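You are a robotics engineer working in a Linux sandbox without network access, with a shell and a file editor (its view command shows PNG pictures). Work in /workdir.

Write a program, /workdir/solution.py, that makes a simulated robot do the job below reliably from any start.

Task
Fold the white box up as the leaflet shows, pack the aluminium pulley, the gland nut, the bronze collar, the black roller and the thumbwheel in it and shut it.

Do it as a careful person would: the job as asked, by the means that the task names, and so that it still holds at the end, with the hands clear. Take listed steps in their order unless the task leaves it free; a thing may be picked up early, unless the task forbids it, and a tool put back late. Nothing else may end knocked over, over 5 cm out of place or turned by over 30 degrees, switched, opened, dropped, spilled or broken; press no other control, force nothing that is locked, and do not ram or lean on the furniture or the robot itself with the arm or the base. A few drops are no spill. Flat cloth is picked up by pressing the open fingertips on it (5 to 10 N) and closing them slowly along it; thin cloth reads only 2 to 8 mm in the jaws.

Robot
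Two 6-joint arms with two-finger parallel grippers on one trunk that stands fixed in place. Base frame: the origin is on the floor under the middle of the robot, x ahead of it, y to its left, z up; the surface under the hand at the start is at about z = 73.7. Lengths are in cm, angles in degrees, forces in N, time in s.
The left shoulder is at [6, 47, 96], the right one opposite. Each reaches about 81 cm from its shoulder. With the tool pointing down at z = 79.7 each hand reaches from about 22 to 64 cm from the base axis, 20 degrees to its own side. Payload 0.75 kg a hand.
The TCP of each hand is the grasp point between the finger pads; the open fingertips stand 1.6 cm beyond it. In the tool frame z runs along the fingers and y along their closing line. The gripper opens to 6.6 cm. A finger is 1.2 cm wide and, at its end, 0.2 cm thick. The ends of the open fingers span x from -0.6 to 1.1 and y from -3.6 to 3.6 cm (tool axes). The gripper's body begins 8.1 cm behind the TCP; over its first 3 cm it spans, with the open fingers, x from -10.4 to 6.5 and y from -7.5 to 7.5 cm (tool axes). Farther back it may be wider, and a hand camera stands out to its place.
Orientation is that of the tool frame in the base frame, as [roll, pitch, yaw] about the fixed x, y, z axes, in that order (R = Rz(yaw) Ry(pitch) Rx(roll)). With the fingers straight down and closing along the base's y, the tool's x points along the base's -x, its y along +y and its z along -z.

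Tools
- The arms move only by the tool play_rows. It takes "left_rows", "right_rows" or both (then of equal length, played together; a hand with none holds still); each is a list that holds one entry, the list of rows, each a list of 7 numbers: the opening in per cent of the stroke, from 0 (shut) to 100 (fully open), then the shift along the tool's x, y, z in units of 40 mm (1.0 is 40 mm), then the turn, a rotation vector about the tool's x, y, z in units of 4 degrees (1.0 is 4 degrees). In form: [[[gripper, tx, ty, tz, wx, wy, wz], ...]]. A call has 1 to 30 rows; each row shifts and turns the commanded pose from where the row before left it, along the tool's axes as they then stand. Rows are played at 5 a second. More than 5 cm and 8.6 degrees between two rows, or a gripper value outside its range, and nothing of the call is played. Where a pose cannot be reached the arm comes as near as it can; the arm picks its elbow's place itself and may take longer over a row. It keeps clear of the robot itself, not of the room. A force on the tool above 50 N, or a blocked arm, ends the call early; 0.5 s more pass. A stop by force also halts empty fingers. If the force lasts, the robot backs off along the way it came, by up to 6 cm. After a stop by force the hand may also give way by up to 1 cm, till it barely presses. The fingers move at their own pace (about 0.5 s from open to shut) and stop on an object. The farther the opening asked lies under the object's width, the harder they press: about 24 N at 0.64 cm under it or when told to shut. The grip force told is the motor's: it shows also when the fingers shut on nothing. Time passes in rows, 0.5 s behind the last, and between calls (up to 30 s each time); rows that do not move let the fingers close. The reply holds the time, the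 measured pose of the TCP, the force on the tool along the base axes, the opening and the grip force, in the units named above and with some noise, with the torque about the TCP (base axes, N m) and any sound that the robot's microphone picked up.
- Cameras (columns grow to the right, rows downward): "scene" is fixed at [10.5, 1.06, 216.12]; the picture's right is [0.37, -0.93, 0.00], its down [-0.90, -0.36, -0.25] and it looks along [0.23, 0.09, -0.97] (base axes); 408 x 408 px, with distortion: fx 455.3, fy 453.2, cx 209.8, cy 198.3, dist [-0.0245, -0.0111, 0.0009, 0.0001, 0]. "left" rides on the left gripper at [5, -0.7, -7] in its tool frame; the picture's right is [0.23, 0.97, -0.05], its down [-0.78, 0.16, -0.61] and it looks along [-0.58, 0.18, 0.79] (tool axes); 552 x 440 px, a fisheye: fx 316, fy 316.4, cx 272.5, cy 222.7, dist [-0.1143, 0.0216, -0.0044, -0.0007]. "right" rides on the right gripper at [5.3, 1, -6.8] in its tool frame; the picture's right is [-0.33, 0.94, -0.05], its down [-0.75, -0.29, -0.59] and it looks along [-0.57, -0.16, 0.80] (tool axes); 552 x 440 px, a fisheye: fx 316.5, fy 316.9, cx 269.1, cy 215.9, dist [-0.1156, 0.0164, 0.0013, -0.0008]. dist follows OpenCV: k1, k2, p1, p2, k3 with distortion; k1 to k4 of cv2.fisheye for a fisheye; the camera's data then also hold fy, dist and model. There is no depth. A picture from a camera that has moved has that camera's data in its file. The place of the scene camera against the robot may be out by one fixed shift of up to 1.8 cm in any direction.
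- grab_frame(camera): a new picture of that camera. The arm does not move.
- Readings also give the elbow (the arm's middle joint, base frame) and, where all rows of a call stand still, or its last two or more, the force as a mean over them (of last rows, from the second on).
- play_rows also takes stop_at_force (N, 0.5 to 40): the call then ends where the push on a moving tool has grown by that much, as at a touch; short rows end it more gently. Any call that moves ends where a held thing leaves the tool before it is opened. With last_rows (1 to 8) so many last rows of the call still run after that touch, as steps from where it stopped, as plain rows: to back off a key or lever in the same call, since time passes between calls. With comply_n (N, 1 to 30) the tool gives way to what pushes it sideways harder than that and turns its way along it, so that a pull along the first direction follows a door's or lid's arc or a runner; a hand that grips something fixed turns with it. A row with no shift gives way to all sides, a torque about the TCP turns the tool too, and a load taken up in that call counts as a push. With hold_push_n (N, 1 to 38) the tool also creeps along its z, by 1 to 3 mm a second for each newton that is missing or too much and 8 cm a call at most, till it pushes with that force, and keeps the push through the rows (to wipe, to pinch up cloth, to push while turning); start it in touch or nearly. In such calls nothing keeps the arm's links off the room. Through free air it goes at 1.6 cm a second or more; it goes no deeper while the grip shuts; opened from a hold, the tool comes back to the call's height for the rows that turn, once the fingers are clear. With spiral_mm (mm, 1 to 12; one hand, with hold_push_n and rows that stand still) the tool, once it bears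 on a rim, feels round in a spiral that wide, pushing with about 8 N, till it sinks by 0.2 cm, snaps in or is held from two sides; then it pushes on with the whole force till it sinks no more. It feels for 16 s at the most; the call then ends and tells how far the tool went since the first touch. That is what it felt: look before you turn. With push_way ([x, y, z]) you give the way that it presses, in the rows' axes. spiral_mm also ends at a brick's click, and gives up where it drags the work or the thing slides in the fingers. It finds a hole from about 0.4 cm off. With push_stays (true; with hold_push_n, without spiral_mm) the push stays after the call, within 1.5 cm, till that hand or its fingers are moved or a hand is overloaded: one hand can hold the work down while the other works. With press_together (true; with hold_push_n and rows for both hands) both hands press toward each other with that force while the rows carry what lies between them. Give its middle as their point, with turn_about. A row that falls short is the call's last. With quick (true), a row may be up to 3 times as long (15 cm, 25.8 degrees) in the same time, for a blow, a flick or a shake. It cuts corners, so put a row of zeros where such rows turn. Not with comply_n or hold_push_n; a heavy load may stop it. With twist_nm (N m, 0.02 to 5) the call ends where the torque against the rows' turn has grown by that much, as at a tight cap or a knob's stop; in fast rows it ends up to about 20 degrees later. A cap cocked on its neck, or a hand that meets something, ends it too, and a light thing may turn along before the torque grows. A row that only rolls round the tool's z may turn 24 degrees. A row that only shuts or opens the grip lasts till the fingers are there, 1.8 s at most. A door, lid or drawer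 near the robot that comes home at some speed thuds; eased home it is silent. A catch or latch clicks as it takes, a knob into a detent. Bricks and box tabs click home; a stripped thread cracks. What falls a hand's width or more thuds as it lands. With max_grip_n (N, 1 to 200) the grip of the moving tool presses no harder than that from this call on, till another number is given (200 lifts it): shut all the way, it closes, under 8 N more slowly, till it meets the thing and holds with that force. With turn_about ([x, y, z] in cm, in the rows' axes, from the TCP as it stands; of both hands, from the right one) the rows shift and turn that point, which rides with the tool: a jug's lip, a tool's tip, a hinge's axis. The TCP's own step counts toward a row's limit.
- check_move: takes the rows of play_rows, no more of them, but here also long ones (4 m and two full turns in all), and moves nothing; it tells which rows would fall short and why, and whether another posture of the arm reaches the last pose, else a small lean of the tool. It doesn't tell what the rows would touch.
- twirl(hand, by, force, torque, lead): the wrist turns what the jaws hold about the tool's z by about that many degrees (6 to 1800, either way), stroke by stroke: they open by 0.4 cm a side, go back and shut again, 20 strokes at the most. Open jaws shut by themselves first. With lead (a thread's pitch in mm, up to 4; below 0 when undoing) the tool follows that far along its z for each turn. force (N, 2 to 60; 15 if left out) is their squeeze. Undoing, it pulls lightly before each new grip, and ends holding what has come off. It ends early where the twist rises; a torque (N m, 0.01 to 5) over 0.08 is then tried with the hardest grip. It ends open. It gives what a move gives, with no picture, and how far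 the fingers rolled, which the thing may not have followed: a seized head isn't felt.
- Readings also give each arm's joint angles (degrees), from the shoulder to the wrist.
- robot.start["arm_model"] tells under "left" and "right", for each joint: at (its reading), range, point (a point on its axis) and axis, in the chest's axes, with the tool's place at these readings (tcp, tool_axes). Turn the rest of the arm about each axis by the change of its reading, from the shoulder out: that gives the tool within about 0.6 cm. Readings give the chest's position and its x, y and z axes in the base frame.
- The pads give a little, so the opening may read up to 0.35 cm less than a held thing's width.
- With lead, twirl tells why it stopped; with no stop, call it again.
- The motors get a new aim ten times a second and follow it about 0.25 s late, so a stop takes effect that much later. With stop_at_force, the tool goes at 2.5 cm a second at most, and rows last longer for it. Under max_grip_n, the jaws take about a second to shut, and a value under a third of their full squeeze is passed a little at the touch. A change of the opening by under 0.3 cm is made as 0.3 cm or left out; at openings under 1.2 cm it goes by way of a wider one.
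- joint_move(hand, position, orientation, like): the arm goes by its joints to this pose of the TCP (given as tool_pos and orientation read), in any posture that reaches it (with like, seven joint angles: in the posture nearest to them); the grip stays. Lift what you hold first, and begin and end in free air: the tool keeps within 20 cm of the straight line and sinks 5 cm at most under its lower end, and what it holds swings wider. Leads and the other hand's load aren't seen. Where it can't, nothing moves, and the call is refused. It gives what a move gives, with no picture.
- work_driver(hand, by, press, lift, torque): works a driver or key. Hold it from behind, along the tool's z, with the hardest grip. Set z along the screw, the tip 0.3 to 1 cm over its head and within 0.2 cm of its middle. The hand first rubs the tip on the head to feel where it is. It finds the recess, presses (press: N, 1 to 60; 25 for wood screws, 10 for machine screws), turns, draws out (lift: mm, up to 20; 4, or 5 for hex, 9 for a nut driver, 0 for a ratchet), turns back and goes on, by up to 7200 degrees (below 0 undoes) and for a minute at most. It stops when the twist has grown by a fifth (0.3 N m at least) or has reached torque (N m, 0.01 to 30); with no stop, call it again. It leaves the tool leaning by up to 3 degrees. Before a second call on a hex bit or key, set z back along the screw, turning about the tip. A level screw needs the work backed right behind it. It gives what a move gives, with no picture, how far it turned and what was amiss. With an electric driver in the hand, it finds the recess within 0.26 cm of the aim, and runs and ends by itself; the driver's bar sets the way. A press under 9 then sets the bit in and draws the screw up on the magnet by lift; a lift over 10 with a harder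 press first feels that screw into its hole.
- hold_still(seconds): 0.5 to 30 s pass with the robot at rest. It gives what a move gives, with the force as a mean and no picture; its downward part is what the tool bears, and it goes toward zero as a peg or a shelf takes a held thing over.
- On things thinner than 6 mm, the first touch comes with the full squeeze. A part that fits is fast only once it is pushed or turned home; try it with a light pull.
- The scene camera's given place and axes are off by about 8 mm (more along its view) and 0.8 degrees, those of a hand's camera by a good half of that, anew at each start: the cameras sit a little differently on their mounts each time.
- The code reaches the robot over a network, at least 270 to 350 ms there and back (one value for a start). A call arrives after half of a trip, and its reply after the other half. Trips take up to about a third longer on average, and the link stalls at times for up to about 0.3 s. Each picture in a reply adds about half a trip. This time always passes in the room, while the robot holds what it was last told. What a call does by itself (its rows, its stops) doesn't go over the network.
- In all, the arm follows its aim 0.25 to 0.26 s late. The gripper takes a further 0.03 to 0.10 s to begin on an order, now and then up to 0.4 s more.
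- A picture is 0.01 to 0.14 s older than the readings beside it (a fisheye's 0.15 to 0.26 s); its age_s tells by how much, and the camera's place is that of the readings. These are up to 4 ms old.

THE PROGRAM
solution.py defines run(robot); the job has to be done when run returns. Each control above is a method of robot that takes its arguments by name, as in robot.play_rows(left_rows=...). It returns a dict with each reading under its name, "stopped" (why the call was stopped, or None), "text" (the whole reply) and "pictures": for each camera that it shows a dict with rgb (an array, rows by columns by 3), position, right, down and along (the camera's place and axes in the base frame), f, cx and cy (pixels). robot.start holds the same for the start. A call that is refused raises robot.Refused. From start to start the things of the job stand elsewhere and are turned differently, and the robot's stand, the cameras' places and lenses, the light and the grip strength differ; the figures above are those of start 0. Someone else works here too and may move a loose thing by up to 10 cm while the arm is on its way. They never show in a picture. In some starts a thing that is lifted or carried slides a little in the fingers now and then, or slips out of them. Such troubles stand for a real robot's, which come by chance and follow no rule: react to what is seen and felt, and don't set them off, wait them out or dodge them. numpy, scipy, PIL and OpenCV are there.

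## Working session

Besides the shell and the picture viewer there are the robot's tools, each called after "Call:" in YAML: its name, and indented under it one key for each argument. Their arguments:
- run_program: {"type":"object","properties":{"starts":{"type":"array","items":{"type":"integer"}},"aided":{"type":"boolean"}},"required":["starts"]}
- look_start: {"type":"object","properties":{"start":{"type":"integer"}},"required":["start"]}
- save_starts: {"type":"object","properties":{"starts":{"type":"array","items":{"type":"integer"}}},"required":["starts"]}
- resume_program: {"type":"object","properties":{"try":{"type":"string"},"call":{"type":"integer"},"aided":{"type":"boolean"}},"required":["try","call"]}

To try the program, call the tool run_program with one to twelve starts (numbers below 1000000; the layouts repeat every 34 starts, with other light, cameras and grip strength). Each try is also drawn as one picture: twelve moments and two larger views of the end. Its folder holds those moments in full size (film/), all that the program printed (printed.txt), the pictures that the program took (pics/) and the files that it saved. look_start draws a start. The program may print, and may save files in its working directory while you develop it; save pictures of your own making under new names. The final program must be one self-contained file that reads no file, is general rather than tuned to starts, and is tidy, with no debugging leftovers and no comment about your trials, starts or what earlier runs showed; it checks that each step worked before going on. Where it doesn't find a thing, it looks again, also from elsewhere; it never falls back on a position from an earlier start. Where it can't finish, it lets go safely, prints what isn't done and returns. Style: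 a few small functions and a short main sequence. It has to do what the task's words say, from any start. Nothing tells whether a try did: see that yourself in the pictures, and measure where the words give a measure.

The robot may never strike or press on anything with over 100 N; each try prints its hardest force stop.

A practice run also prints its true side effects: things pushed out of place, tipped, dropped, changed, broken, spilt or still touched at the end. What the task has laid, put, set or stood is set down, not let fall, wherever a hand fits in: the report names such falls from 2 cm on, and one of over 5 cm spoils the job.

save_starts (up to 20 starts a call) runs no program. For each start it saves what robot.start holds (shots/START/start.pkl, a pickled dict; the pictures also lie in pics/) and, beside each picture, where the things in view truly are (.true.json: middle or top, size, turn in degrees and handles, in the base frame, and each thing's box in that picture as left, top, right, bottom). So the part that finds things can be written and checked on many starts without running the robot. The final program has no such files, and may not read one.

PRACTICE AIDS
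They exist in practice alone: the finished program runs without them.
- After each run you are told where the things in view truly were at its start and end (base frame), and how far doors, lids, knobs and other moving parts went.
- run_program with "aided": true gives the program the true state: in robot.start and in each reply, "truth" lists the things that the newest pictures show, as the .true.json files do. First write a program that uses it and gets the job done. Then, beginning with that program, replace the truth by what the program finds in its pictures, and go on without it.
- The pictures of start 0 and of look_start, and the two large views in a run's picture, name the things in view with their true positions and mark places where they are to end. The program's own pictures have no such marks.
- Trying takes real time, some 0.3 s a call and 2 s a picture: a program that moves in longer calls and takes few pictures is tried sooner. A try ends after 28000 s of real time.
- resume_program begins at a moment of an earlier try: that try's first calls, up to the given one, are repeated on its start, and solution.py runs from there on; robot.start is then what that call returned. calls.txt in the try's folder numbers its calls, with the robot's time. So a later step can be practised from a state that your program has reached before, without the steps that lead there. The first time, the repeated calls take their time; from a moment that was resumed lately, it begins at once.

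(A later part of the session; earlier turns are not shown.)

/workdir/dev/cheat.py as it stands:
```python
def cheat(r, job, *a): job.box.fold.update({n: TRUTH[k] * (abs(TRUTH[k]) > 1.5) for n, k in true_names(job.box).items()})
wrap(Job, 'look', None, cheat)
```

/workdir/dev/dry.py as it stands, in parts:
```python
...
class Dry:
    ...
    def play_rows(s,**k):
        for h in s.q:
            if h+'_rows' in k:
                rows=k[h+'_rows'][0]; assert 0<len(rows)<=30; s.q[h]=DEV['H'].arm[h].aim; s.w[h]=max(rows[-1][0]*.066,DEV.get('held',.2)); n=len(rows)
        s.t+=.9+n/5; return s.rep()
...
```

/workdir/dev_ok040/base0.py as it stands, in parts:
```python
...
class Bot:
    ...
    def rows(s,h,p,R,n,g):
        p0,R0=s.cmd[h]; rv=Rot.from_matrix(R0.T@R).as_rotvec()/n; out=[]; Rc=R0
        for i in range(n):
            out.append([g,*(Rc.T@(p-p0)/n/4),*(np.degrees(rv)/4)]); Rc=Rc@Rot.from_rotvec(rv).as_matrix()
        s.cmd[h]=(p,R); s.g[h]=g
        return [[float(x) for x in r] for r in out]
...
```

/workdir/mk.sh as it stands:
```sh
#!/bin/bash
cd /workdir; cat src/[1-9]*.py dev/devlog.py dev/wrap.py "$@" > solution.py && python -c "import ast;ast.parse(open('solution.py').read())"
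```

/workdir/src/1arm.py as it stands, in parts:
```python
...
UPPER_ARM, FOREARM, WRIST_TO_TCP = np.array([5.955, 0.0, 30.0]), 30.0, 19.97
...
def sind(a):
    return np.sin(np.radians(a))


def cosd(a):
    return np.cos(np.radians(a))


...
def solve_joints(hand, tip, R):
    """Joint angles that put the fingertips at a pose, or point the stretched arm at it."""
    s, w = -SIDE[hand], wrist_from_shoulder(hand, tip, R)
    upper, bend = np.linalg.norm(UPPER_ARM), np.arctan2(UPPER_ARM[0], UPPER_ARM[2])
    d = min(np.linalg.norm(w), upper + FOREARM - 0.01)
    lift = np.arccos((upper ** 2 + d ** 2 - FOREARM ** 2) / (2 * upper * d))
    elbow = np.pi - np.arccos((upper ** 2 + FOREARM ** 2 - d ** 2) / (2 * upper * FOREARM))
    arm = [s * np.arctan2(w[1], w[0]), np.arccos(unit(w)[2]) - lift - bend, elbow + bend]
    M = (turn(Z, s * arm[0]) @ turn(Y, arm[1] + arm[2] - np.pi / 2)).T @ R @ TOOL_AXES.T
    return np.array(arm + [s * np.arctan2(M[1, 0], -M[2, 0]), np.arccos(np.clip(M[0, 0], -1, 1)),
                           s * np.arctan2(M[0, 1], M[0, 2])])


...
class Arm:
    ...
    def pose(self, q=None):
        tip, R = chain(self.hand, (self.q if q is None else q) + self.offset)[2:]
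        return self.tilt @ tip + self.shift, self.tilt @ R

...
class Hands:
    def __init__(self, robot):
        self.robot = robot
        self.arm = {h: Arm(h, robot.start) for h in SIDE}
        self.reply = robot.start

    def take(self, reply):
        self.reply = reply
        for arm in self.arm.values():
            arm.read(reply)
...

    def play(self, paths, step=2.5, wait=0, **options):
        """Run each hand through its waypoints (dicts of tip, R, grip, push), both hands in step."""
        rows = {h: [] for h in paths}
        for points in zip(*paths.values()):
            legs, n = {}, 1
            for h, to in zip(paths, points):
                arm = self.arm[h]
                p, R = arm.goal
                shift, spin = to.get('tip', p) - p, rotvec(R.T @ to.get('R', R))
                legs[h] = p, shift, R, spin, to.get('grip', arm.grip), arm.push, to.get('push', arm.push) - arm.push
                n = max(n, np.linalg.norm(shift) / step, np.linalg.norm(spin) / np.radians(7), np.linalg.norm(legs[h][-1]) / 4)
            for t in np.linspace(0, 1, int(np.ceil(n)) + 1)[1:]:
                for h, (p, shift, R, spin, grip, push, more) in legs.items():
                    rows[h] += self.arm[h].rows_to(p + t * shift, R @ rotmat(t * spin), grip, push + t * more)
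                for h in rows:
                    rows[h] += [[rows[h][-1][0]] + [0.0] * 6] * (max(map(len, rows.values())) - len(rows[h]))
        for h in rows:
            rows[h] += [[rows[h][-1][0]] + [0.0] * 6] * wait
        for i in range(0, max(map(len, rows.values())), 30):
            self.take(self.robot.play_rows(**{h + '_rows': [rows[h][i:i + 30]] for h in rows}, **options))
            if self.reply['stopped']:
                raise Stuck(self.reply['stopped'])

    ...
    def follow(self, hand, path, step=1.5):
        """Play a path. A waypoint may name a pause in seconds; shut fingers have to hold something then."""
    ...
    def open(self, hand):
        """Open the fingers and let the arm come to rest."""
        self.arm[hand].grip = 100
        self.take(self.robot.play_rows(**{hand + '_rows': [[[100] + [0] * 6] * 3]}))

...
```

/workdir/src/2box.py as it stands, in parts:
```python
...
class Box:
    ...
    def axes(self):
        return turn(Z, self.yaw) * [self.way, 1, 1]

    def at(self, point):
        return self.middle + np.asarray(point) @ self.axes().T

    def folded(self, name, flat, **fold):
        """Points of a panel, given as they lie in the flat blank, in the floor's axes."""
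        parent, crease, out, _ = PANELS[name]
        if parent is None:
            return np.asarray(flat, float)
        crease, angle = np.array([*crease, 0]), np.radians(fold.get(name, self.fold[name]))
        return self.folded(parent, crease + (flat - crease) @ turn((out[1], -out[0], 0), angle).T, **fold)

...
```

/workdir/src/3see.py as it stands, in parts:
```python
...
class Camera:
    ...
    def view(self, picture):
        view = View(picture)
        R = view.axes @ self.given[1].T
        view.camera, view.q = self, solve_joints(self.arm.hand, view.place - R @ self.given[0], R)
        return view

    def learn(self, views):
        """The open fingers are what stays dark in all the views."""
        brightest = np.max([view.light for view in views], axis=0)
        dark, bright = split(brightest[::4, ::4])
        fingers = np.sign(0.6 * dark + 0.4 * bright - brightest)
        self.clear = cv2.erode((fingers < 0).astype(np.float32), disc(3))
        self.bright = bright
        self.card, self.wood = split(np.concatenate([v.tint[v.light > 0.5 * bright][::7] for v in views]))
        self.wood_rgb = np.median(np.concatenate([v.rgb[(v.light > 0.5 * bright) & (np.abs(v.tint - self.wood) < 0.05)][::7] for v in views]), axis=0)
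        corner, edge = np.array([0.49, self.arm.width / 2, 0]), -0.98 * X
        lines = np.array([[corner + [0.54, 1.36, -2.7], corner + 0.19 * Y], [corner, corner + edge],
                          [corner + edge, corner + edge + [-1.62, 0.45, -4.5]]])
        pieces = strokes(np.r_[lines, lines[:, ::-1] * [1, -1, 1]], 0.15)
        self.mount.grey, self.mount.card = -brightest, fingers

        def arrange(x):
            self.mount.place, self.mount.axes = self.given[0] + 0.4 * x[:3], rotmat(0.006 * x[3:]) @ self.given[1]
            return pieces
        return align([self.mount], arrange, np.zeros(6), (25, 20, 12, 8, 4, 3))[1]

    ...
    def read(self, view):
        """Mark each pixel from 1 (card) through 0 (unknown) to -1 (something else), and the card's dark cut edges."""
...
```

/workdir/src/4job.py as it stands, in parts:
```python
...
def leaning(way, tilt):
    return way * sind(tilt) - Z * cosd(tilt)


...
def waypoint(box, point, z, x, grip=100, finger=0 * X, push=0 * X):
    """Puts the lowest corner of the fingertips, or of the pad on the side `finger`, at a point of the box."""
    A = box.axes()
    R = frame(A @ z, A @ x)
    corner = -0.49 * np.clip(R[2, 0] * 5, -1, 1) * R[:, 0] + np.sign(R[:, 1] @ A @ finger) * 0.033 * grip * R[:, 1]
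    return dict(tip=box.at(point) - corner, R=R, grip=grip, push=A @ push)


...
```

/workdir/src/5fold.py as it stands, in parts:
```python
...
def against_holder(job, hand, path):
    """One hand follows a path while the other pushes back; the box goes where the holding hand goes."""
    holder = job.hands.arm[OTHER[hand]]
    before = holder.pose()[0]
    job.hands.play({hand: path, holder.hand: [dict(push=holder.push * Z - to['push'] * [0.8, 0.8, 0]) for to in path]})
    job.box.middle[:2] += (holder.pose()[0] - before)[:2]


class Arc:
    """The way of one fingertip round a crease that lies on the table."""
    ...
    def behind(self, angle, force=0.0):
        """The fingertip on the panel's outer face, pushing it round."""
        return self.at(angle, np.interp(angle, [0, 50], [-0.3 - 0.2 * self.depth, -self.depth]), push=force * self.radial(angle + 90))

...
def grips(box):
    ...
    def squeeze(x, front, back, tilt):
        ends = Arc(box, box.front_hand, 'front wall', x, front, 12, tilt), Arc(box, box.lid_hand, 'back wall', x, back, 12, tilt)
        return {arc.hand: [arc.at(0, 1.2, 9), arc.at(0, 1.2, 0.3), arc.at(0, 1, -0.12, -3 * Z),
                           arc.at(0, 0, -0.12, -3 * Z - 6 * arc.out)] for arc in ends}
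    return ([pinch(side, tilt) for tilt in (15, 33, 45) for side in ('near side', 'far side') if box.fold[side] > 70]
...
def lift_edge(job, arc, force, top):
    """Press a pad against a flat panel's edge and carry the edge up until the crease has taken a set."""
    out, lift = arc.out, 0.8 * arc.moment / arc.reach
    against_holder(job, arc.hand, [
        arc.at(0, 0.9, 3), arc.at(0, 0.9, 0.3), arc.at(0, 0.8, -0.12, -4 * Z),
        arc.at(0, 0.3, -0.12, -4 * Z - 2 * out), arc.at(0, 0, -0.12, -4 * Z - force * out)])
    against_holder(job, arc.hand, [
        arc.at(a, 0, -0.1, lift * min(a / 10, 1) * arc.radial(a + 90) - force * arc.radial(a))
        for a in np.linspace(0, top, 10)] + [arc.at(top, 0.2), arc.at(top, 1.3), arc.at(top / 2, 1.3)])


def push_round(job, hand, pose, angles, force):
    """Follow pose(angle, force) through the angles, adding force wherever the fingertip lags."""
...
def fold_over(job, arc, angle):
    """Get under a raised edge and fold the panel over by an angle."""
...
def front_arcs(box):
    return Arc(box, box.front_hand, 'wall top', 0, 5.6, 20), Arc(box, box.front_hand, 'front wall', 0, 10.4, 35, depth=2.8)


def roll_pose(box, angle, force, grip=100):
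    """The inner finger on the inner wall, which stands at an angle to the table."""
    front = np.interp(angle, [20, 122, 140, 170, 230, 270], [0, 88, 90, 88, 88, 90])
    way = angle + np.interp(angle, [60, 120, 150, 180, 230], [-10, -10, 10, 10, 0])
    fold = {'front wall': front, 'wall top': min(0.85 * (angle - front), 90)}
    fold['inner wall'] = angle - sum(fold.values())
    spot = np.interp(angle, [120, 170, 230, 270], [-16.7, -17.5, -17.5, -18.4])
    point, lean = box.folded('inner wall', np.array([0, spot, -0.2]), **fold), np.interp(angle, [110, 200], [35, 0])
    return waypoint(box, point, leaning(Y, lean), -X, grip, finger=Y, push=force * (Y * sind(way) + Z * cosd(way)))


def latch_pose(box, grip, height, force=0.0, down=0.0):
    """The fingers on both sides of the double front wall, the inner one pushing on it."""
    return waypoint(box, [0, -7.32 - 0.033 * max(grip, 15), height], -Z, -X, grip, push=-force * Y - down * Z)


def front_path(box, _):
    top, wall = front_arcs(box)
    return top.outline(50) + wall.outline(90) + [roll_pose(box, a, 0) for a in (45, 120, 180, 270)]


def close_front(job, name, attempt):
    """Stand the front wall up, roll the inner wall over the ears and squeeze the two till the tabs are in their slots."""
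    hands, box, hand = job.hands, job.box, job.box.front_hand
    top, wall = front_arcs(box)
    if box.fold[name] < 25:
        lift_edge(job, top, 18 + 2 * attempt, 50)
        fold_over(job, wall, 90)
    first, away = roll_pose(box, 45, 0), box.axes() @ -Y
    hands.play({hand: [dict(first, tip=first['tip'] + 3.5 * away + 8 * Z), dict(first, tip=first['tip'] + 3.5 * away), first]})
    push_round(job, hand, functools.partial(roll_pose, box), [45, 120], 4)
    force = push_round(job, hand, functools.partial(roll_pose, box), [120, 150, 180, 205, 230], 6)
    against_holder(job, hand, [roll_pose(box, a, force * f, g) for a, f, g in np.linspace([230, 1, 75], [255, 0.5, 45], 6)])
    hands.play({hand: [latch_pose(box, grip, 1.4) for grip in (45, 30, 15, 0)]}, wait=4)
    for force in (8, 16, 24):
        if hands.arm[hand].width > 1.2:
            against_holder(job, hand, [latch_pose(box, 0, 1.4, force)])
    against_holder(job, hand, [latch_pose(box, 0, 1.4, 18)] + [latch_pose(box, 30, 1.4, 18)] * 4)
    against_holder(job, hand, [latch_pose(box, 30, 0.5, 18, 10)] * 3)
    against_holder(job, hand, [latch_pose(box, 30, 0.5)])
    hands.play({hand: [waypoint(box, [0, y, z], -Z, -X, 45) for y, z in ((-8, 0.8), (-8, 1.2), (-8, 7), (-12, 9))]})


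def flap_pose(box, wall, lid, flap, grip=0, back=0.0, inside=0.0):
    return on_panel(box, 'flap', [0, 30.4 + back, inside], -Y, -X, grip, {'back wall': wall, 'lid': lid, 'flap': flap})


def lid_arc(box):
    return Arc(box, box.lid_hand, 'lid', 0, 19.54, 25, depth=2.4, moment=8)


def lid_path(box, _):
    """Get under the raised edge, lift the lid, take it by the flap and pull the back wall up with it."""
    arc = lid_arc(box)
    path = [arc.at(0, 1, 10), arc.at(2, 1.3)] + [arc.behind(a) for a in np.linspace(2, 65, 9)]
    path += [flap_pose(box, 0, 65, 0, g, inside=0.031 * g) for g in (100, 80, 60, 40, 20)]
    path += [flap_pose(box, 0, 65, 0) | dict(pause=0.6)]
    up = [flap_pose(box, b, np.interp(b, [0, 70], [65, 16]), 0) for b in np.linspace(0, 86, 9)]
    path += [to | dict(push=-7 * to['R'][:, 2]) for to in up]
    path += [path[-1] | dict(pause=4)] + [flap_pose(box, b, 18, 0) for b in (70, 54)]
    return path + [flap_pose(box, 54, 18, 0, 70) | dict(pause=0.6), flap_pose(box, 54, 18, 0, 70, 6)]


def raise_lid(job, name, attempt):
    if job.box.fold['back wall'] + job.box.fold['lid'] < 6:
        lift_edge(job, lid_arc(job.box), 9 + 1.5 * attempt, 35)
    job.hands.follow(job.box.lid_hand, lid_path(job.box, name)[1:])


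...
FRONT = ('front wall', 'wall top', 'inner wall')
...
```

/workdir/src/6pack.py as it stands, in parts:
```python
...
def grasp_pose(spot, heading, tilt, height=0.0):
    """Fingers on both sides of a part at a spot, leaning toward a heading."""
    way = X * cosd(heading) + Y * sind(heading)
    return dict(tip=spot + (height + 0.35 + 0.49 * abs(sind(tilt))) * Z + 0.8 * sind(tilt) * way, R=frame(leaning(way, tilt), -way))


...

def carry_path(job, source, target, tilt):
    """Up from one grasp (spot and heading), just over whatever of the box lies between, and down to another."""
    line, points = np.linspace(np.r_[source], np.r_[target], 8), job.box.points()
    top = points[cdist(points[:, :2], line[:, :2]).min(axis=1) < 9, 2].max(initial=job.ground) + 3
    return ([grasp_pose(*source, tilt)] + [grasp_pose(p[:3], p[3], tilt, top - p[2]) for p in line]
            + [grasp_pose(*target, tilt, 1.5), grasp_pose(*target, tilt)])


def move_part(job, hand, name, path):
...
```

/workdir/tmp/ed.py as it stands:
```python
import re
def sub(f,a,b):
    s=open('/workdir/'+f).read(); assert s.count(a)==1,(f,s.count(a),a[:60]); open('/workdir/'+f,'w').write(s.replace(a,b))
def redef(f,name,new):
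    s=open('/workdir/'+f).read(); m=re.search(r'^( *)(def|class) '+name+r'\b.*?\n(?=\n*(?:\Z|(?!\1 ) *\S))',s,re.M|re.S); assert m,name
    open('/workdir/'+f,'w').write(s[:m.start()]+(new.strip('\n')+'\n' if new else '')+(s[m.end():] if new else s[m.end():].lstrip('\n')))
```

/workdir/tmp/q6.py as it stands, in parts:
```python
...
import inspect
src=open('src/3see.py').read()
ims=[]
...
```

View /workdir/tmp/v.png

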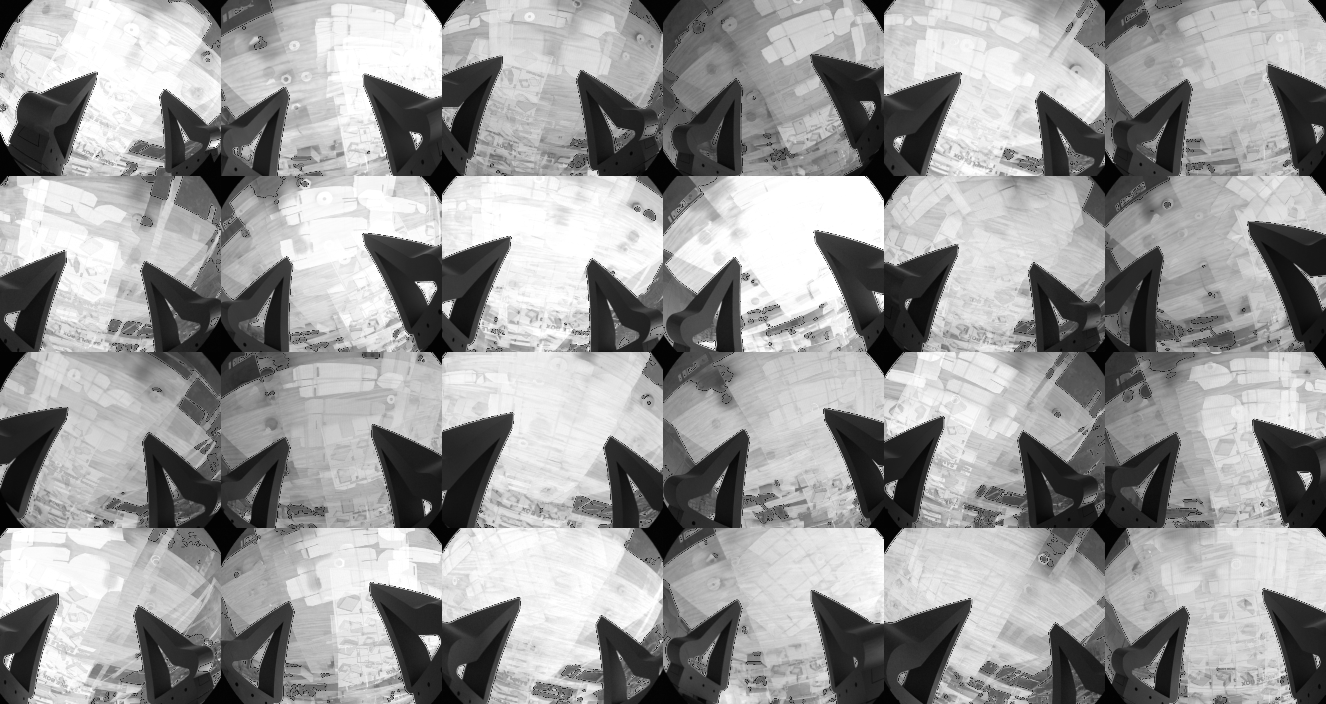

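```bash
cd /workdir && mkdir -p bak && cp -r src bak/src043 && cat > tmp/e1.py <<'E'
exec(open('/workdir/tmp/ed.py').read())
f='src/3see.py'
sub(f,'''        """The open fingers are what stays dark in all the views."""
        brightest = np.max([view.light for view in views], axis=0)''','''        """The open fingers are what stays dark in most of the views."""
        brightest = np.percentile([view.light for view in views], 75, axis=0).astype(np.float32)''')
f='src/1arm.py'
sub(f,'''        self.reply = robot.start

    def take(self, reply):
        self.reply = reply
''','''        self.reply, self.clicks = robot.start, 0

    def take(self, reply):
        self.reply = reply
        self.clicks += str(reply.get('heard')).count('click')
''')
sub(f,"d = min(np.linalg.norm(w), upper + FOREARM - 0.01)","d = np.clip(np.linalg.norm(w), 1, upper + FOREARM - 0.01)")
redef(f,'error','')
sub(f,'''            self.take(self.robot.play_rows(**{h + '_rows': [rows[h][i:i + 30]] for h in rows}, **options))
''','''            self.take(self.robot.play_rows(**{h + '_rows': [rows[h][i:i + 30]] for h in rows}))
''')
sub(f,"wait=0, **options):","wait=0):")
f='src/2box.py'
sub(f,'''    def folded(self''','''    def local(self, point):
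        return (point - self.middle) @ self.axes()

    def folded(self''')
f='src/5fold.py'
redef(f,'outline','''
    def onto_edge(self, force):
        """Down to the table just off the flat panel, and in against its edge."""
        return [self.at(0, 0.5, 9), self.at(0, 0.5, 0.3), self.at(0, 0.5, -0.12, -3 * Z),
                self.at(0, 0.2, -0.12, -2.5 * Z - 3 * self.out), self.at(0, 0, -0.12, -2.5 * Z - force * self.out)]

    def outline(self, angle):
        return [self.at(0, 0.5, 10), self.at(0, 1.3)] + [self.behind(a) for a in np.linspace(0, angle, 4)[1:]]
''')
sub(f,'''        return {arc.hand: [arc.at(0, 1.2, 9), arc.at(0, 1.2, 0.3), arc.at(0, 1, -0.12, -3 * Z),
                           arc.at(0, 0, -0.12, -3 * Z - 6 * arc.out)] for arc in ends}''','''        return {arc.hand: arc.onto_edge(7) + [arc.at(0, 0, 0.4, -6 * arc.out)] for arc in ends}''')
sub(f,'''    out, lift = arc.out, 0.8 * arc.moment / arc.reach
    against_holder(job, arc.hand, [
        arc.at(0, 0.9, 3), arc.at(0, 0.9, 0.3), arc.at(0, 0.8, -0.12, -4 * Z),
        arc.at(0, 0.3, -0.12, -4 * Z - 2 * out), arc.at(0, 0, -0.12, -4 * Z - force * out)])
''','''    lift = 0.8 * arc.moment / arc.reach
    against_holder(job, arc.hand, arc.onto_edge(force))
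''')
redef(f,'roll_pose','''
def roll_pose(box, angle, force):
    """The inner finger on the inner wall, which stands at an angle to the table: near its crease, then wiping down it."""
    front = np.interp(angle, [20, 122, 190, 250], [0, 88, 88, 89])
    fold = {'front wall': front, 'wall top': min(max(angle - front - 35, 0.35 * (angle - front)), 92)}
    fold['inner wall'] = angle - sum(fold.values())
    point = box.folded('inner wall', np.array([0, np.interp(angle, [205, 230, 248], [-15.9, -16.5, -18.6]), -0.2]), **fold)
    way = np.interp(angle, [45, 120, 150, 180, 230, 248], [35, 110, 160, 188, 202, 220])
    z = leaning(Y, np.interp(angle, [195, 245], [35, 0]))
    return waypoint(box, point, z, -X, 55, finger=Y, push=force * (Y * sind(way) + Z * cosd(way)))
''')
redef(f,'latch_pose','''
def latch_pose(box, y, z, force=0.0, down=0.0):
    return waypoint(box, [0, y, z], -Z, -X, 55, finger=Y, push=-force * Y - down * Z)


def seating_path(box):
    """Down with both fingertips on the top of the double wall, and up again."""
    return [waypoint(box, [0, -7.5, z], -Z, -Y, push=-f * Z) for z, f in ((9, 0), (5.9, 0), (5.4, 32), (5.4, 32), (5.9, 0), (9, 0))]
''')
redef(f,'front_path','''
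def front_path(box, _):
    top, wall = front_arcs(box)
    return top.outline(50) + wall.outline(90) + [roll_pose(box, a, 0) for a in (45, 120, 180, 248)] + seating_path(box)[:2]


def stand_front_wall(job, attempt):
    """Raise the front wall till the inner wall lies over the ears, with the inner finger on it."""
    box, hand = job.box, job.box.front_hand
    (top, wall), roll = front_arcs(box), functools.partial(roll_pose, box)
    if sum(box.fold[name] for name in FRONT) > 120:
        outer = Arc(box, hand, 'front wall', 0, 5.1, 35, depth=1.6)
        job.hands.play({hand: [outer.at(20, 2, 8), outer.at(20, 2), *map(outer.behind, (40, 55, 70, 88))]})
        return job.hands.play({hand: [waypoint(box, [0, -8.4, 3.5], leaning(Y, 35), -X, g, finger=-Y) for g in (85, 70, 55, 55)]})
    if box.fold['front wall'] < 25:
        lift_edge(job, top, 18 + 2 * attempt, 50)
        fold_over(job, wall, 90)
    first, away = roll(45, 0), box.axes() @ -Y
    job.hands.play({hand: [dict(first, tip=first['tip'] + 4.5 * away + up * Z) for up in (9, 0)] + [first]})
    push_round(job, hand, roll, [45, 120], 5)
    push_round(job, hand, roll, [120, 150, 185], 9)


def latch_inner_wall(job):
    """Push the inner wall's foot along the floor, and its tabs down into their slots."""
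    hands, box, hand = job.hands, job.box, job.box.front_hand
    clicks, force, before = hands.clicks, 5, 0
    for _ in range(12):
        y = box.local(hands.arm[hand].pose()[0])[1] + hands.arm[hand].width / 2
        if y < -7.1 or hands.clicks > clicks:
            break
        force, before = min(force + 4 * (before - y < 0.25), 24), y
        against_holder(job, hand, [latch_pose(box, y - 0.3, 0.8, force, -0.1 * force)])
    against_holder(job, hand, [latch_pose(box, y - 0.2, 0.8, 16), *[latch_pose(box, y - 0.2, 0.5, 16, 10)] * 3])
    against_holder(job, hand, [latch_pose(box, y, 0.6), latch_pose(box, y + 1, 1), latch_pose(box, y + 1, 9)])
    if hands.clicks == clicks:
        hands.follow(hand, seating_path(box))
''')
redef(f,'close_front','''
def close_front(job, _, attempt):
    clicks = job.hands.clicks
    stand_front_wall(job, attempt)
    push_round(job, job.box.front_hand, functools.partial(roll_pose, job.box), [185, 205, 220, 232, 240, 248], 11)
    latch_inner_wall(job)
    return job.hands.clicks > clicks
''')
redef(f,'lid_arc','''
def flap_arc(box):
    return Arc(box, box.lid_hand, 'flap', 0, 4.22, 25, moment=5)
''')
sub(f,'''    """Get under the raised edge, lift the lid, take it by the flap and pull the back wall up with it."""
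    arc = lid_arc(box)
    path = [arc.at(0, 1, 10), arc.at(2, 1.3)] + [arc.behind(a) for a in np.linspace(2, 65, 9)]
    path += [flap_pose(box, 0, 65, 0, g, inside=0.031 * g) for g in (100, 80, 60, 40, 20)]
    path += [flap_pose(box, 0, 65, 0) | dict(pause=0.6)]
    up = [flap_pose(box, b, np.interp(b, [0, 70], [65, 16]), 0) for b in np.linspace(0, 86, 9)]
''','''    """Get under the flap's raised edge, lift the lid, take it by the flap and pull the back wall up with it."""
    arc = Arc(box, box.lid_hand, 'lid', 0, 19.54, 25)
    path = [arc.at(0, 0.5, 10), arc.at(1.5, 1.3)]
    path += [arc.at(a, np.interp(a, [1.5, 8, 25, 55], [-0.5, -1.4, -1.5, -2.4])) for a in (1.5, 8, 16, 25, 35, 45, 55, 65)]
    path += [flap_pose(box, 0, 65, 8, g, inside=0.031 * g) for g in (100, 80, 60, 40, 20)]
    path += [flap_pose(box, 0, 65, 8) | dict(pause=0.6)]
    up = [flap_pose(box, b, np.interp(b, [0, 70], [65, 16]), 0) for b in np.linspace(10, 86, 8)]
''')
sub(f,'''    if job.box.fold['back wall'] + job.box.fold['lid'] < 6:
        lift_edge(job, lid_arc(job.box), 9 + 1.5 * attempt, 35)
''','''    if job.box.folded('flap', 32.8 * Y)[2] < 0.8:
        lift_edge(job, flap_arc(job.box), 16 + 2 * attempt, 48)
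''')
f='src/6pack.py'
redef(f,'carry_path','''
def carry_path(job, source, target, tilt):
    """Up from one grasp (spot and heading), just over whatever of the box lies between, and down to another."""
    line, points = np.linspace(np.r_[source], np.r_[target], 16), job.box.points()
    tops = (points[:, 2] - np.maximum(cdist(line[:, :2], points[:, :2]) - 9, 0)).max(axis=1, initial=job.ground)
    return ([grasp_pose(*source, tilt)] + [grasp_pose(p[:3], p[3], tilt, top + 3 - p[2]) for p, top in zip(line, tops)]
            + [grasp_pose(*target, tilt, 1.5), grasp_pose(*target, tilt)])
''')
E
python tmp/e1.py && grep -n "\.error(" src/*.py; cat dev/dry.py; ./mk.sh dev/cheat.py && time python dev/dry.py 1 10 14 33 2>&1 | cut -c1-300 | tail -40
```

```text
import sys
exec(open('/workdir/tmp/p.py').read())
LAY={s:fake(s) for s in (list(map(int,sys.argv[1:])) or STARTS)}
class Dry:
    class Refused(Exception): pass
    def __init__(s,n):
        s.start=pickle.load(open(f'/workdir/shots/{n}/start.pkl','rb')); s.start.pop('truth',0); s.q={h:np.radians(np.delete(s.start[h+'_joint angles'],2)) for h in SIDE}; s.t=0; s.calls=0; s.pics=0; s.w=dict.fromkeys(SIDE,6.6)
    def rep(s):
        r=dict(s.start); r['time_s']=s.t; r['text']='left_'; s.calls+=1
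        for h,q in s.q.items():
            p,R=chain(h,q)[2:]; r[h+'_tool_pos']=p-R@TIP; r[h+'_orientation']=Rot.from_matrix(R).as_euler('xyz',degrees=True); r[h+'_joint angles']=np.degrees(np.insert(q,2,0)); r[h+'_width']=s.w[h]
        return r
    def joint_move(s,hand,position,orientation,like):
        R=Rot.from_euler('xyz',orientation,degrees=True).as_matrix(); q=solve_joints(hand,position+R@TIP,R); q=q+gravity_torque(hand,q)/STIFFNESS
        job=DEV.get('job')
        if job:
            path=[dict(zip(('tip','R'),chain(hand,a)[2:])) for a in np.linspace(s.q[hand],q,14)]; o=balls([dict(zip(('tip','R'),chain(OTHER[hand],s.q[OTHER[hand]])[2:]))])
            g=np.array([(gap(B,(job.box.points(),0)),(job.leaflet.gap(B[0])-B[1]).min(),gap(B,o)) for B in map(lambda t:balls([t]),path)])
            if g.min()<1: log('   swing',hand,vec(path[0]['tip'],0),vec(path[-1]['tip'],0),'box/leaf/other',vec(g.min(axis=0),1),g.argmin(axis=0))
        s.q[hand]=q; s.t+=2; return s.rep()
    def play_rows(s,**k):
        for h in s.q:
            if h+'_rows' in k:
                rows=k[h+'_rows'][0]; assert 0<len(rows)<=30; s.q[h]=DEV['H'].arm[h].aim; s.w[h]=max(rows[-1][0]*.066,DEV.get('held',.2)); n=len(rows)
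        s.t+=.9+n/5; return s.rep()
    def grab_frame(s,camera): s.pics+=1; return s.start
def survey(job):
    job.__dict__.update({k:v for k,v in LAY[S].__dict__.items() if k not in('hands','camera')}); DEV['job']=job; DEV['real']=dict(job.parts)
    job.survey_views()
    for h in SIDE: print('close',len([job.snap(h,to) for to in job.close_poses(h)])); job.hands.park(h)
Job.survey=survey; Camera.read=lambda s,v:v
track=lambda views,leaflet,box,*a:(box,0)
find_parts=lambda views,middle,span,least:{n:p for n,p in DEV['real'].items() if np.all(np.abs(p-middle)[:2]<span)}
exec(open('dev/wrap.py').read())
wrap(G,'move_part',lambda job,hand,name,path:DEV.update(held=2*PARTS[name][0]),lambda r,job,hand,name,path:(DEV.update(held=.2),DEV['real'].update({name:np.r_[path[-1]['tip'][:2],job.ground]})))
def log(*a):
    a=' '.join(map(str,a))
    if not any(w in a for w in(' look ',' glance ',' part ')): print(a)
for S in LAY:
    DEV.clear(); DEV.update(dry=1,quiet=1); print('=====',S); d=Dry(S); run(d); print('calls',d.calls,'pics',d.pics)
### 87 STEP far side
## 90 move bronze collar right [31 -27 74] [36 -38 74] tilt 18
## 114 move thumbwheel right [46 -26 74] [50 -34 74] tilt 18
### 180 STEP near side
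## 183 move black roller right [55 -21 74] [58 -32 74] tilt 18
## 204 move aluminium pulley left [41 38 74] [52 48 74] tilt 18
## 220 slide [42.5 0.1 4.9] room 2.2
   grip room [ 2.58 34.37  1.45  8.09 21.14  5.27 13.14  5.14 17.66]
### 294 STEP near front ear
### 340 STEP near back ear
### 387 STEP far back ear
## 387 slide [39.6 2.7 10.7] room 2.2
   grip room [11.45 28.23  7.48 16.72 38.66  8.32 29.23 24.03  5.51]
### 457 STEP far front ear
## 457 slide [35.5 -1.7 2.1] room 2.2
   grip room [ 1.42 33.71  0.65  6.39 26.47  8.48 16.32  6.96 20.67]
### 527 STEP front wall
### 611 STEP back wall
## 611 slide [33.7 1.3 2.3] room 2.2
   grip room [ 3.02 30.93  3.58  8.67 39.1  12.14 28.75 12.45 18.67]
### 693 STEP far wing
## 693 slide [35.3 0.1 -3.7] room 1.7
   grip room [ 3.02 30.93  3.58  8.67 39.32 11.64 29.77 12.99 18.67]
### 767 STEP near wing
## 767 slide [42.0 -10.9 5.9] room 2.1
   grip room [ 3.35 31.48  3.77  9.09 38.62 11.64 24.84  6.79 19.63]
### 844 STEP flap
## 844 slide [37.9 -2.9 -2.0] room 2.2
   grip room [16.26 27.76  9.23 14.84 37.05  6.09 25.49 24.81  2.32]
## 919 slide [34.0 1.0 1.5] room 2.2
   grip room [ 3.21 31.05  3.69  8.91 39.16 12.12 29.1  10.62 18.89]
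## 950 move gland nut left [23 44 74] [28 44 74] tilt 10
## 971 move gland nut left [28 44 74] [29 5 75] tilt 18
## 1008 move bronze collar right [36 -38 74] [38 5 75] tilt 18
## 1045 move black roller right [58 -32 74] [38 -2 75] tilt 18
## 1078 move thumbwheel right [50 -34 74] [30 -3 75] tilt 18
## 1114 move aluminium pulley left [52 48 74] [34 1 75] tilt 18
### 1147 STEP back wall
### 1204 END
calls 534 pics 97
real	0m48.385s
user	0m47.727s
sys	0m0.794s
```

```bash
cd /workdir && cat > tmp/e2.py <<'E'
exec(open('/workdir/tmp/ed.py').read())
f='src/5fold.py'
sub(f,'''        job.hands.play({hand: [outer.at(20, 2, 8), outer.at(20, 2), *map(outer.behind, (40, 55, 70, 88))]})
        return job.hands.play({hand: [waypoint(box, [0, -8.4, 3.5], leaning(Y, 35), -X, g, finger=-Y) for g in (85, 70, 55, 55)]})
''','''        job.hands.play({hand: [outer.at(15, 5, 9), outer.at(15, 5), outer.behind(35)]})
        force = push_round(job, hand, outer.behind, [35, 65, 86], 2)
        return job.hands.play({hand: [waypoint(box, [0, -8.4, 3.5], leaning(Y, 35), -X, g, -Y, force * Y) for g in (85, 70, 55, 55)]})
''')
E
python tmp/e2.py; cat > tmp/d1.py <<'E'
exec(open('/workdir/tmp/p.py').read())
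import matplotlib; matplotlib.use('Agg'); import matplotlib.pyplot as plt
E
python -c "import matplotlib; print(1)"
```

```text
Traceback (most recent call last):
  File "<string>", line 1, in <module>
    import matplotlib; print(1)
    ^^^^^^^^^^^^^^^^^
ModuleNotFoundError: No module named 'matplotlib'
```

```bash
cd /workdir && ./mk.sh dev/cheat.py && python dev/dry.py 30 2>&1 | grep -v 'grip room\|slide\|move' | cut -c1-200 | tail -20
```

```text
===== 30
close 6
close 6
## 87 survey box[35.8 -3.7 1.1]  None z 73.39 rms 0.00 leaf [55 5 73] cpu0.8 roller[40 33] thumbwheel[49 -32] pulley[29 -35] nut[50 39] collar[57 -38]
### 87 STEP far side
### 181 STEP near side
   STUCK the right hand cannot reach [51.  -2.2 76.7]
### 202 STEP near front ear
### 270 STEP near back ear
### 340 STEP far back ear
### 411 STEP far front ear
### 479 STEP front wall
### 563 STEP back wall
### 646 STEP far wing
### 720 STEP near wing
### 796 STEP flap
### 1075 STEP back wall
### 1131 END
calls 507 pics 95
```

Call:
run_program:
  starts: [0,1,3,4,5,8,12,14,16,27,30,33]
  aided: true

```text
start 0: the program ran to its end; ended at 957 s after 465 calls; force stops 0; side effects: none; picture: runs/044_start0/film.png
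truly, at the start (base frame, cm): white box middle [41.6, 4.1, 73.8], turned 7.0 degrees; aluminium pulley middle [50.1, -24.2, 74.6], turned -140.0 degrees; white box inside top [41.6, 4.3, 74.0], turned 7.0 degrees; gland nut middle [44.2, -33.2, 74.6], turned 104.0 degrees; bronze collar middle [39.8, 51.4, 74.7], turned -133.0 degrees; black roller middle [59.6, -29.4, 74.6], turned 151.0 degrees; thumbwheel middle [25.9, 40.6, 74.5], turned 42.0 degrees; white box back wall middle [40.3, 14.8, 73.8], turned to -0.0 degrees (shut 90.0, open 0.0); white box lid middle [39.0, 24.9, 73.8], turned to 0.0 degrees (shut 90.0, open 0.0); white box left back ear middle [27.7, 13.1, 73.8], turned to 0.0 degrees (shut 90.0, open 0.0); white box left lid wing middle [27.4, 23.8, 73.8], turned to 0.0 degrees (shut 90.0, open 0.0); white box right back ear middle [52.9, 16.3, 73.8], turned to 0.0 degrees (shut 90.0, open 0.0); white box right lid wing middle [50.6, 26.7, 73.8], turned to 0.0 degrees (shut 90.0, open 0.0); white box lid flap middle [37.8, 34.6, 73.8], turned to 0.0 degrees (shut 90.0, open 0.0); white box left side middle [29.0, 2.5, 73.8], turned to 0.0 degrees (shut 90.0, open 0.0); white box left front ear middle [30.4, -8.1, 73.8], turned to -0.0 degrees (shut 90.0, open 0.0)
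truly, at the end (base frame, cm): white box middle [31.5, -0.2, 73.8], turned -8.0 degrees; aluminium pulley middle [50.1, -24.2, 74.6], turned -140.0 degrees; white box inside top [31.5, -0.1, 74.0], turned -8.0 degrees; gland nut middle [44.2, -33.2, 74.6], turned 104.0 degrees; bronze collar middle [39.8, 51.4, 74.7], turned -133.0 degrees; black roller middle [59.6, -29.4, 74.6], turned 151.0 degrees; thumbwheel middle [27.6, 50.1, 74.5], turned 112.0 degrees; white box lid flap middle [35.7, 30.2, 73.9], turned to 0.4 degrees (shut 90.0, open 0.0); white box left lid wing middle [22.8, 22.4, 73.8], turned to 0.1 degrees (shut 90.0, open 0.0); white box lid middle [34.3, 20.5, 73.8], turned to -0.0 degrees (shut 90.0, open 0.0); white box right lid wing middle [45.9, 19.3, 73.8], turned to 0.1 degrees (shut 90.0, open 0.0); white box wall top middle [30.4, -8.0, 79.0], turned to 80.9 degrees (shut 90.0, open 0.0)
truly, parts that move: white box back wall turns from 90 (shut) to 0 (open) degrees: -0 at the start, -1.9 to 0.3 on the way, 0 at the end; white box lid turns from 90 (shut) to 0 (open) degrees: 0 at the start, 0 to 1.9 on the way, -0 at the end; white box left back ear turns from 90 (shut) to 0 (open) degrees: 0 at the start, -76.2 to 159 on the way, 84.8 at the end; white box left lid wing turns from 90 (shut) to 0 (open) degrees: 0 at the start, 0 to 0.1 on the way, 0.1 at the end; white box right back ear turns from 90 (shut) to 0 (open) degrees: 0 at the start, -72.5 to 158.4 on the way, 84.6 at the end; white box right lid wing turns from 90 (shut) to 0 (open) degrees: 0 at the start, 0 to 0.1 on the way, 0.1 at the end; white box lid flap turns from 90 (shut) to 0 (open) degrees: 0 at the start, 0 to 1.2 on the way, 0.4 at the end; white box left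 side turns from 90 (shut) to 0 (open) degrees: 0 at the start, 0 to 160.3 on the way, 90.1 at the end
Not done: the lid does not stay folded.

start 1: the program ran to its end; ended at 997 s after 484 calls; force stops 0; side effects: none; picture: runs/044_start1/film.png
truly, at the start (base frame, cm): white box middle [33.2, -3.9, 74.5], turned -13.0 degrees; aluminium pulley middle [40.1, -33.7, 75.3], turned -158.0 degrees; white box inside top [33.2, -3.7, 74.7], turned -13.0 degrees; gland nut middle [49.2, -28.3, 75.3], turned -8.0 degrees; bronze collar middle [55.6, 11.0, 75.4], turned -72.0 degrees; black roller middle [58.1, 31.0, 75.3], turned -152.0 degrees; thumbwheel middle [54.0, -35.7, 75.2], turned 60.0 degrees; white box inner wall middle [29.4, -19.9, 74.5], turned to -0.0 degrees (shut 90.0, open 0.0); white box wall top middle [30.0, -17.1, 74.5], turned to -0.0 degrees (shut 90.0, open 0.0); white box right front ear middle [43.1, -17.3, 74.5], turned to -0.0 degrees (shut 90.0, open 0.0); white box front wall middle [30.7, -14.3, 74.5], turned to -0.0 degrees (shut 90.0, open 0.0); white box left back ear middle [23.3, 9.5, 74.5], turned to 0.0 degrees (shut 90.0, open 0.0); white box back wall middle [35.7, 6.6, 74.5], turned to -0.0 degrees (shut 90.0, open 0.0); white box left side middle [20.8, -0.9, 74.5], turned to 0.0 degrees (shut 90.0, open 0.0); white box right side middle [45.6, -6.8, 74.5], turned to 0.0 degrees (shut 90.0, open 0.0); white box left lid wing middle [26.8, 19.5, 74.5], turned to 0.0 degrees (shut 90.0, open 0.0)
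truly, at the end (base frame, cm): white box middle [29.6, -2.8, 74.5], turned 8.0 degrees; aluminium pulley middle [40.1, -33.7, 75.3], turned -158.0 degrees; white box inside top [29.6, -2.7, 74.7], turned 8.0 degrees; gland nut middle [49.2, -28.3, 75.3], turned -8.0 degrees; bronze collar middle [63.6, 37.0, 75.4], turned -47.0 degrees; black roller middle [57.9, 42.4, 75.3], turned -140.0 degrees; thumbwheel middle [54.0, -35.7, 75.2], turned 60.0 degrees; white box lid flap middle [25.6, 27.6, 74.5], turned to 0.4 degrees (shut 90.0, open 0.0); white box lid middle [26.9, 17.9, 74.5], turned to -0.0 degrees (shut 90.0, open 0.0); white box right lid wing middle [38.4, 19.8, 74.5], turned to 0.2 degrees (shut 90.0, open 0.0); white box wall top middle [30.7, -10.6, 79.7], turned to 82.2 degrees (shut 90.0, open 0.0); white box front wall middle [30.7, -10.9, 77.1], turned to 89.5 degrees (shut 90.0, open 0.0); white box inner wall middle [30.6, -10.2, 77.2], turned to 96.9 degrees (shut 90.0, open 0.0)
truly, parts that move: white box inner wall turns from 90 (shut) to 0 (open) degrees: -0 at the start, -0 to 106.4 on the way, 96.9 at the end; white box wall top turns from 90 (shut) to 0 (open) degrees: -0 at the start, -0.2 to 97.5 on the way, 82.2 at the end; white box right front ear turns from 90 (shut) to 0 (open) degrees: -0 at the start, -74 to 157.9 on the way, 89.6 at the end; white box front wall turns from 90 (shut) to 0 (open) degrees: -0 at the start, -1.4 to 90.5 on the way, 89.5 at the end; white box left back ear turns from 90 (shut) to 0 (open) degrees: 0 at the start, -69.7 to 158.5 on the way, 84.9 at the end; white box back wall turns from 90 (shut) to 0 (open) degrees: -0 at the start, -0.7 to 0.1 on the way, -0 at the end; white box left side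 turns from 90 (shut) to 0 (open) degrees: 0 at the start, 0 to 158.5 on the way, 90 at the end; white box right side turns from 90 (shut) to 0 (open) degrees: 0 at the start, 0 to 159.7 on the way, 90.1 at the end
Not done: the lid does not stay folded.

start 3: the program ran to its end; ended at 892 s after 454 calls; force stops 4, the hardest at 66 N; side effects: none; picture: runs/044_start3/film.png
truly, at the start (base frame, cm): white box middle [43.1, -11.1, 74.4], turned -12.0 degrees; aluminium pulley middle [46.3, -41.5, 75.2], turned 131.0 degrees; white box inside top [43.1, -11.0, 74.6], turned -12.0 degrees; gland nut middle [39.3, -45.7, 75.2], turned -118.0 degrees; bronze collar middle [65.8, -35.8, 75.3], turned -6.0 degrees; black roller middle [36.2, 22.5, 75.2], turned 140.0 degrees; thumbwheel middle [52.8, 24.6, 75.1], turned 123.0 degrees; white box inner wall middle [39.8, -27.3, 74.4], turned to -0.0 degrees (shut 90.0, open 0.0); white box wall top middle [40.4, -24.5, 74.4], turned to -0.0 degrees (shut 90.0, open 0.0); white box right front ear middle [53.4, -24.2, 74.4], turned to -0.0 degrees (shut 90.0, open 0.0); white box front wall middle [41.0, -21.7, 74.4], turned to -0.0 degrees (shut 90.0, open 0.0); white box left back ear middle [32.8, 1.9, 74.4], turned to 0.0 degrees (shut 90.0, open 0.0); white box left lid wing middle [35.9, 12.0, 74.4], turned to 0.0 degrees (shut 90.0, open 0.0); white box back wall middle [45.3, -0.6, 74.4], turned to -0.0 degrees (shut 90.0, open 0.0); white box left side middle [30.6, -8.6, 74.4], turned to 0.0 degrees (shut 90.0, open 0.0); white box lid middle [47.3, 9.4, 74.4], turned to 0.0 degrees (shut 90.0, open 0.0)
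truly, at the end (base frame, cm): white box middle [32.9, 1.1, 74.5], turned 10.0 degrees; aluminium pulley middle [46.3, -41.5, 75.2], turned 131.0 degrees; white box inside top [32.8, 1.2, 74.6], turned 10.0 degrees; gland nut middle [39.3, -45.7, 75.2], turned -118.0 degrees; bronze collar middle [65.8, -35.8, 75.3], turned -6.0 degrees; black roller middle [53.6, 40.6, 75.2], turned -173.0 degrees; thumbwheel middle [62.0, 32.4, 75.1], turned 178.0 degrees; white box lid flap middle [27.6, 31.3, 74.5], turned to 1.0 degrees (shut 90.0, open 0.0); white box lid middle [29.3, 21.7, 74.4], turned to 0.0 degrees (shut 90.0, open 0.0); white box right lid wing middle [40.7, 24.0, 74.5], turned to 0.2 degrees (shut 90.0, open 0.0); white box left lid wing middle [17.8, 20.0, 74.5], turned to 0.1 degrees (shut 90.0, open 0.0); white box wall top middle [34.8, -10.0, 78.8], turned to 54.5 degrees (shut 90.0, open 0.0)
truly, parts that move: white box inner wall turns from 90 (shut) to 0 (open) degrees: -0 at the start, -0 to 109.1 on the way, 64.3 at the end; white box wall top turns from 90 (shut) to 0 (open) degrees: -0 at the start, -0.1 to 97.7 on the way, 54.5 at the end; white box right front ear turns from 90 (shut) to 0 (open) degrees: -0 at the start, -78.9 to 160.8 on the way, 87.4 at the end; white box front wall turns from 90 (shut) to 0 (open) degrees: -0 at the start, -3.5 to 90.5 on the way, 51.6 at the end; white box left back ear turns from 90 (shut) to 0 (open) degrees: 0 at the start, -76.7 to 161.6 on the way, 84.7 at the end; white box left lid wing turns from 90 (shut) to 0 (open) degrees: 0 at the start, 0 to 0.1 on the way, 0.1 at the end; white box back wall turns from 90 (shut) to 0 (open) degrees: -0 at the start, -2.1 to 0.7 on the way, -0 at the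 end; white box left side turns from 90 (shut) to 0 (open) degrees: 0 at the start, 0 to 160.4 on the way, 90.2 at the end
Not done: the lid does not stay folded.

start 4: the program ran to its end; ended at 1113 s after 536 calls; force stops 0; side effects: none; picture: runs/044_start4/film.png
truly, at the start (base frame, cm): white box middle [46.2, -4.8, 73.2], turned 2.0 degrees; aluminium pulley middle [39.5, -33.7, 73.9], turned -105.0 degrees; white box inside top [46.2, -4.6, 73.3], turned 2.0 degrees; gland nut middle [44.6, 39.0, 73.9], turned 44.0 degrees; bronze collar middle [55.7, -25.5, 74.0], turned -89.0 degrees; black roller middle [27.8, 40.8, 73.9], turned 75.0 degrees; thumbwheel middle [66.2, -30.1, 73.9], turned 169.0 degrees; white box left back ear middle [33.1, 5.4, 73.2], turned to 0.0 degrees (shut 90.0, open 0.0); white box left lid wing middle [33.7, 16.0, 73.2], turned to 0.0 degrees (shut 90.0, open 0.0); white box back wall middle [45.8, 5.9, 73.2], turned to -0.0 degrees (shut 90.0, open 0.0); white box lid middle [45.4, 16.1, 73.2], turned to 0.0 degrees (shut 90.0, open 0.0); white box left side middle [33.5, -5.3, 73.2], turned to 0.0 degrees (shut 90.0, open 0.0); white box lid flap middle [45.0, 25.9, 73.2], turned to 0.0 degrees (shut 90.0, open 0.0); white box right lid wing middle [57.0, 16.9, 73.2], turned to 0.0 degrees (shut 90.0, open 0.0); white box right back ear middle [58.4, 6.4, 73.2], turned to 0.0 degrees (shut 90.0, open 0.0); white box left front ear middle [33.9, -16.0, 73.2], turned to -0.0 degrees (shut 90.0, open 0.0)
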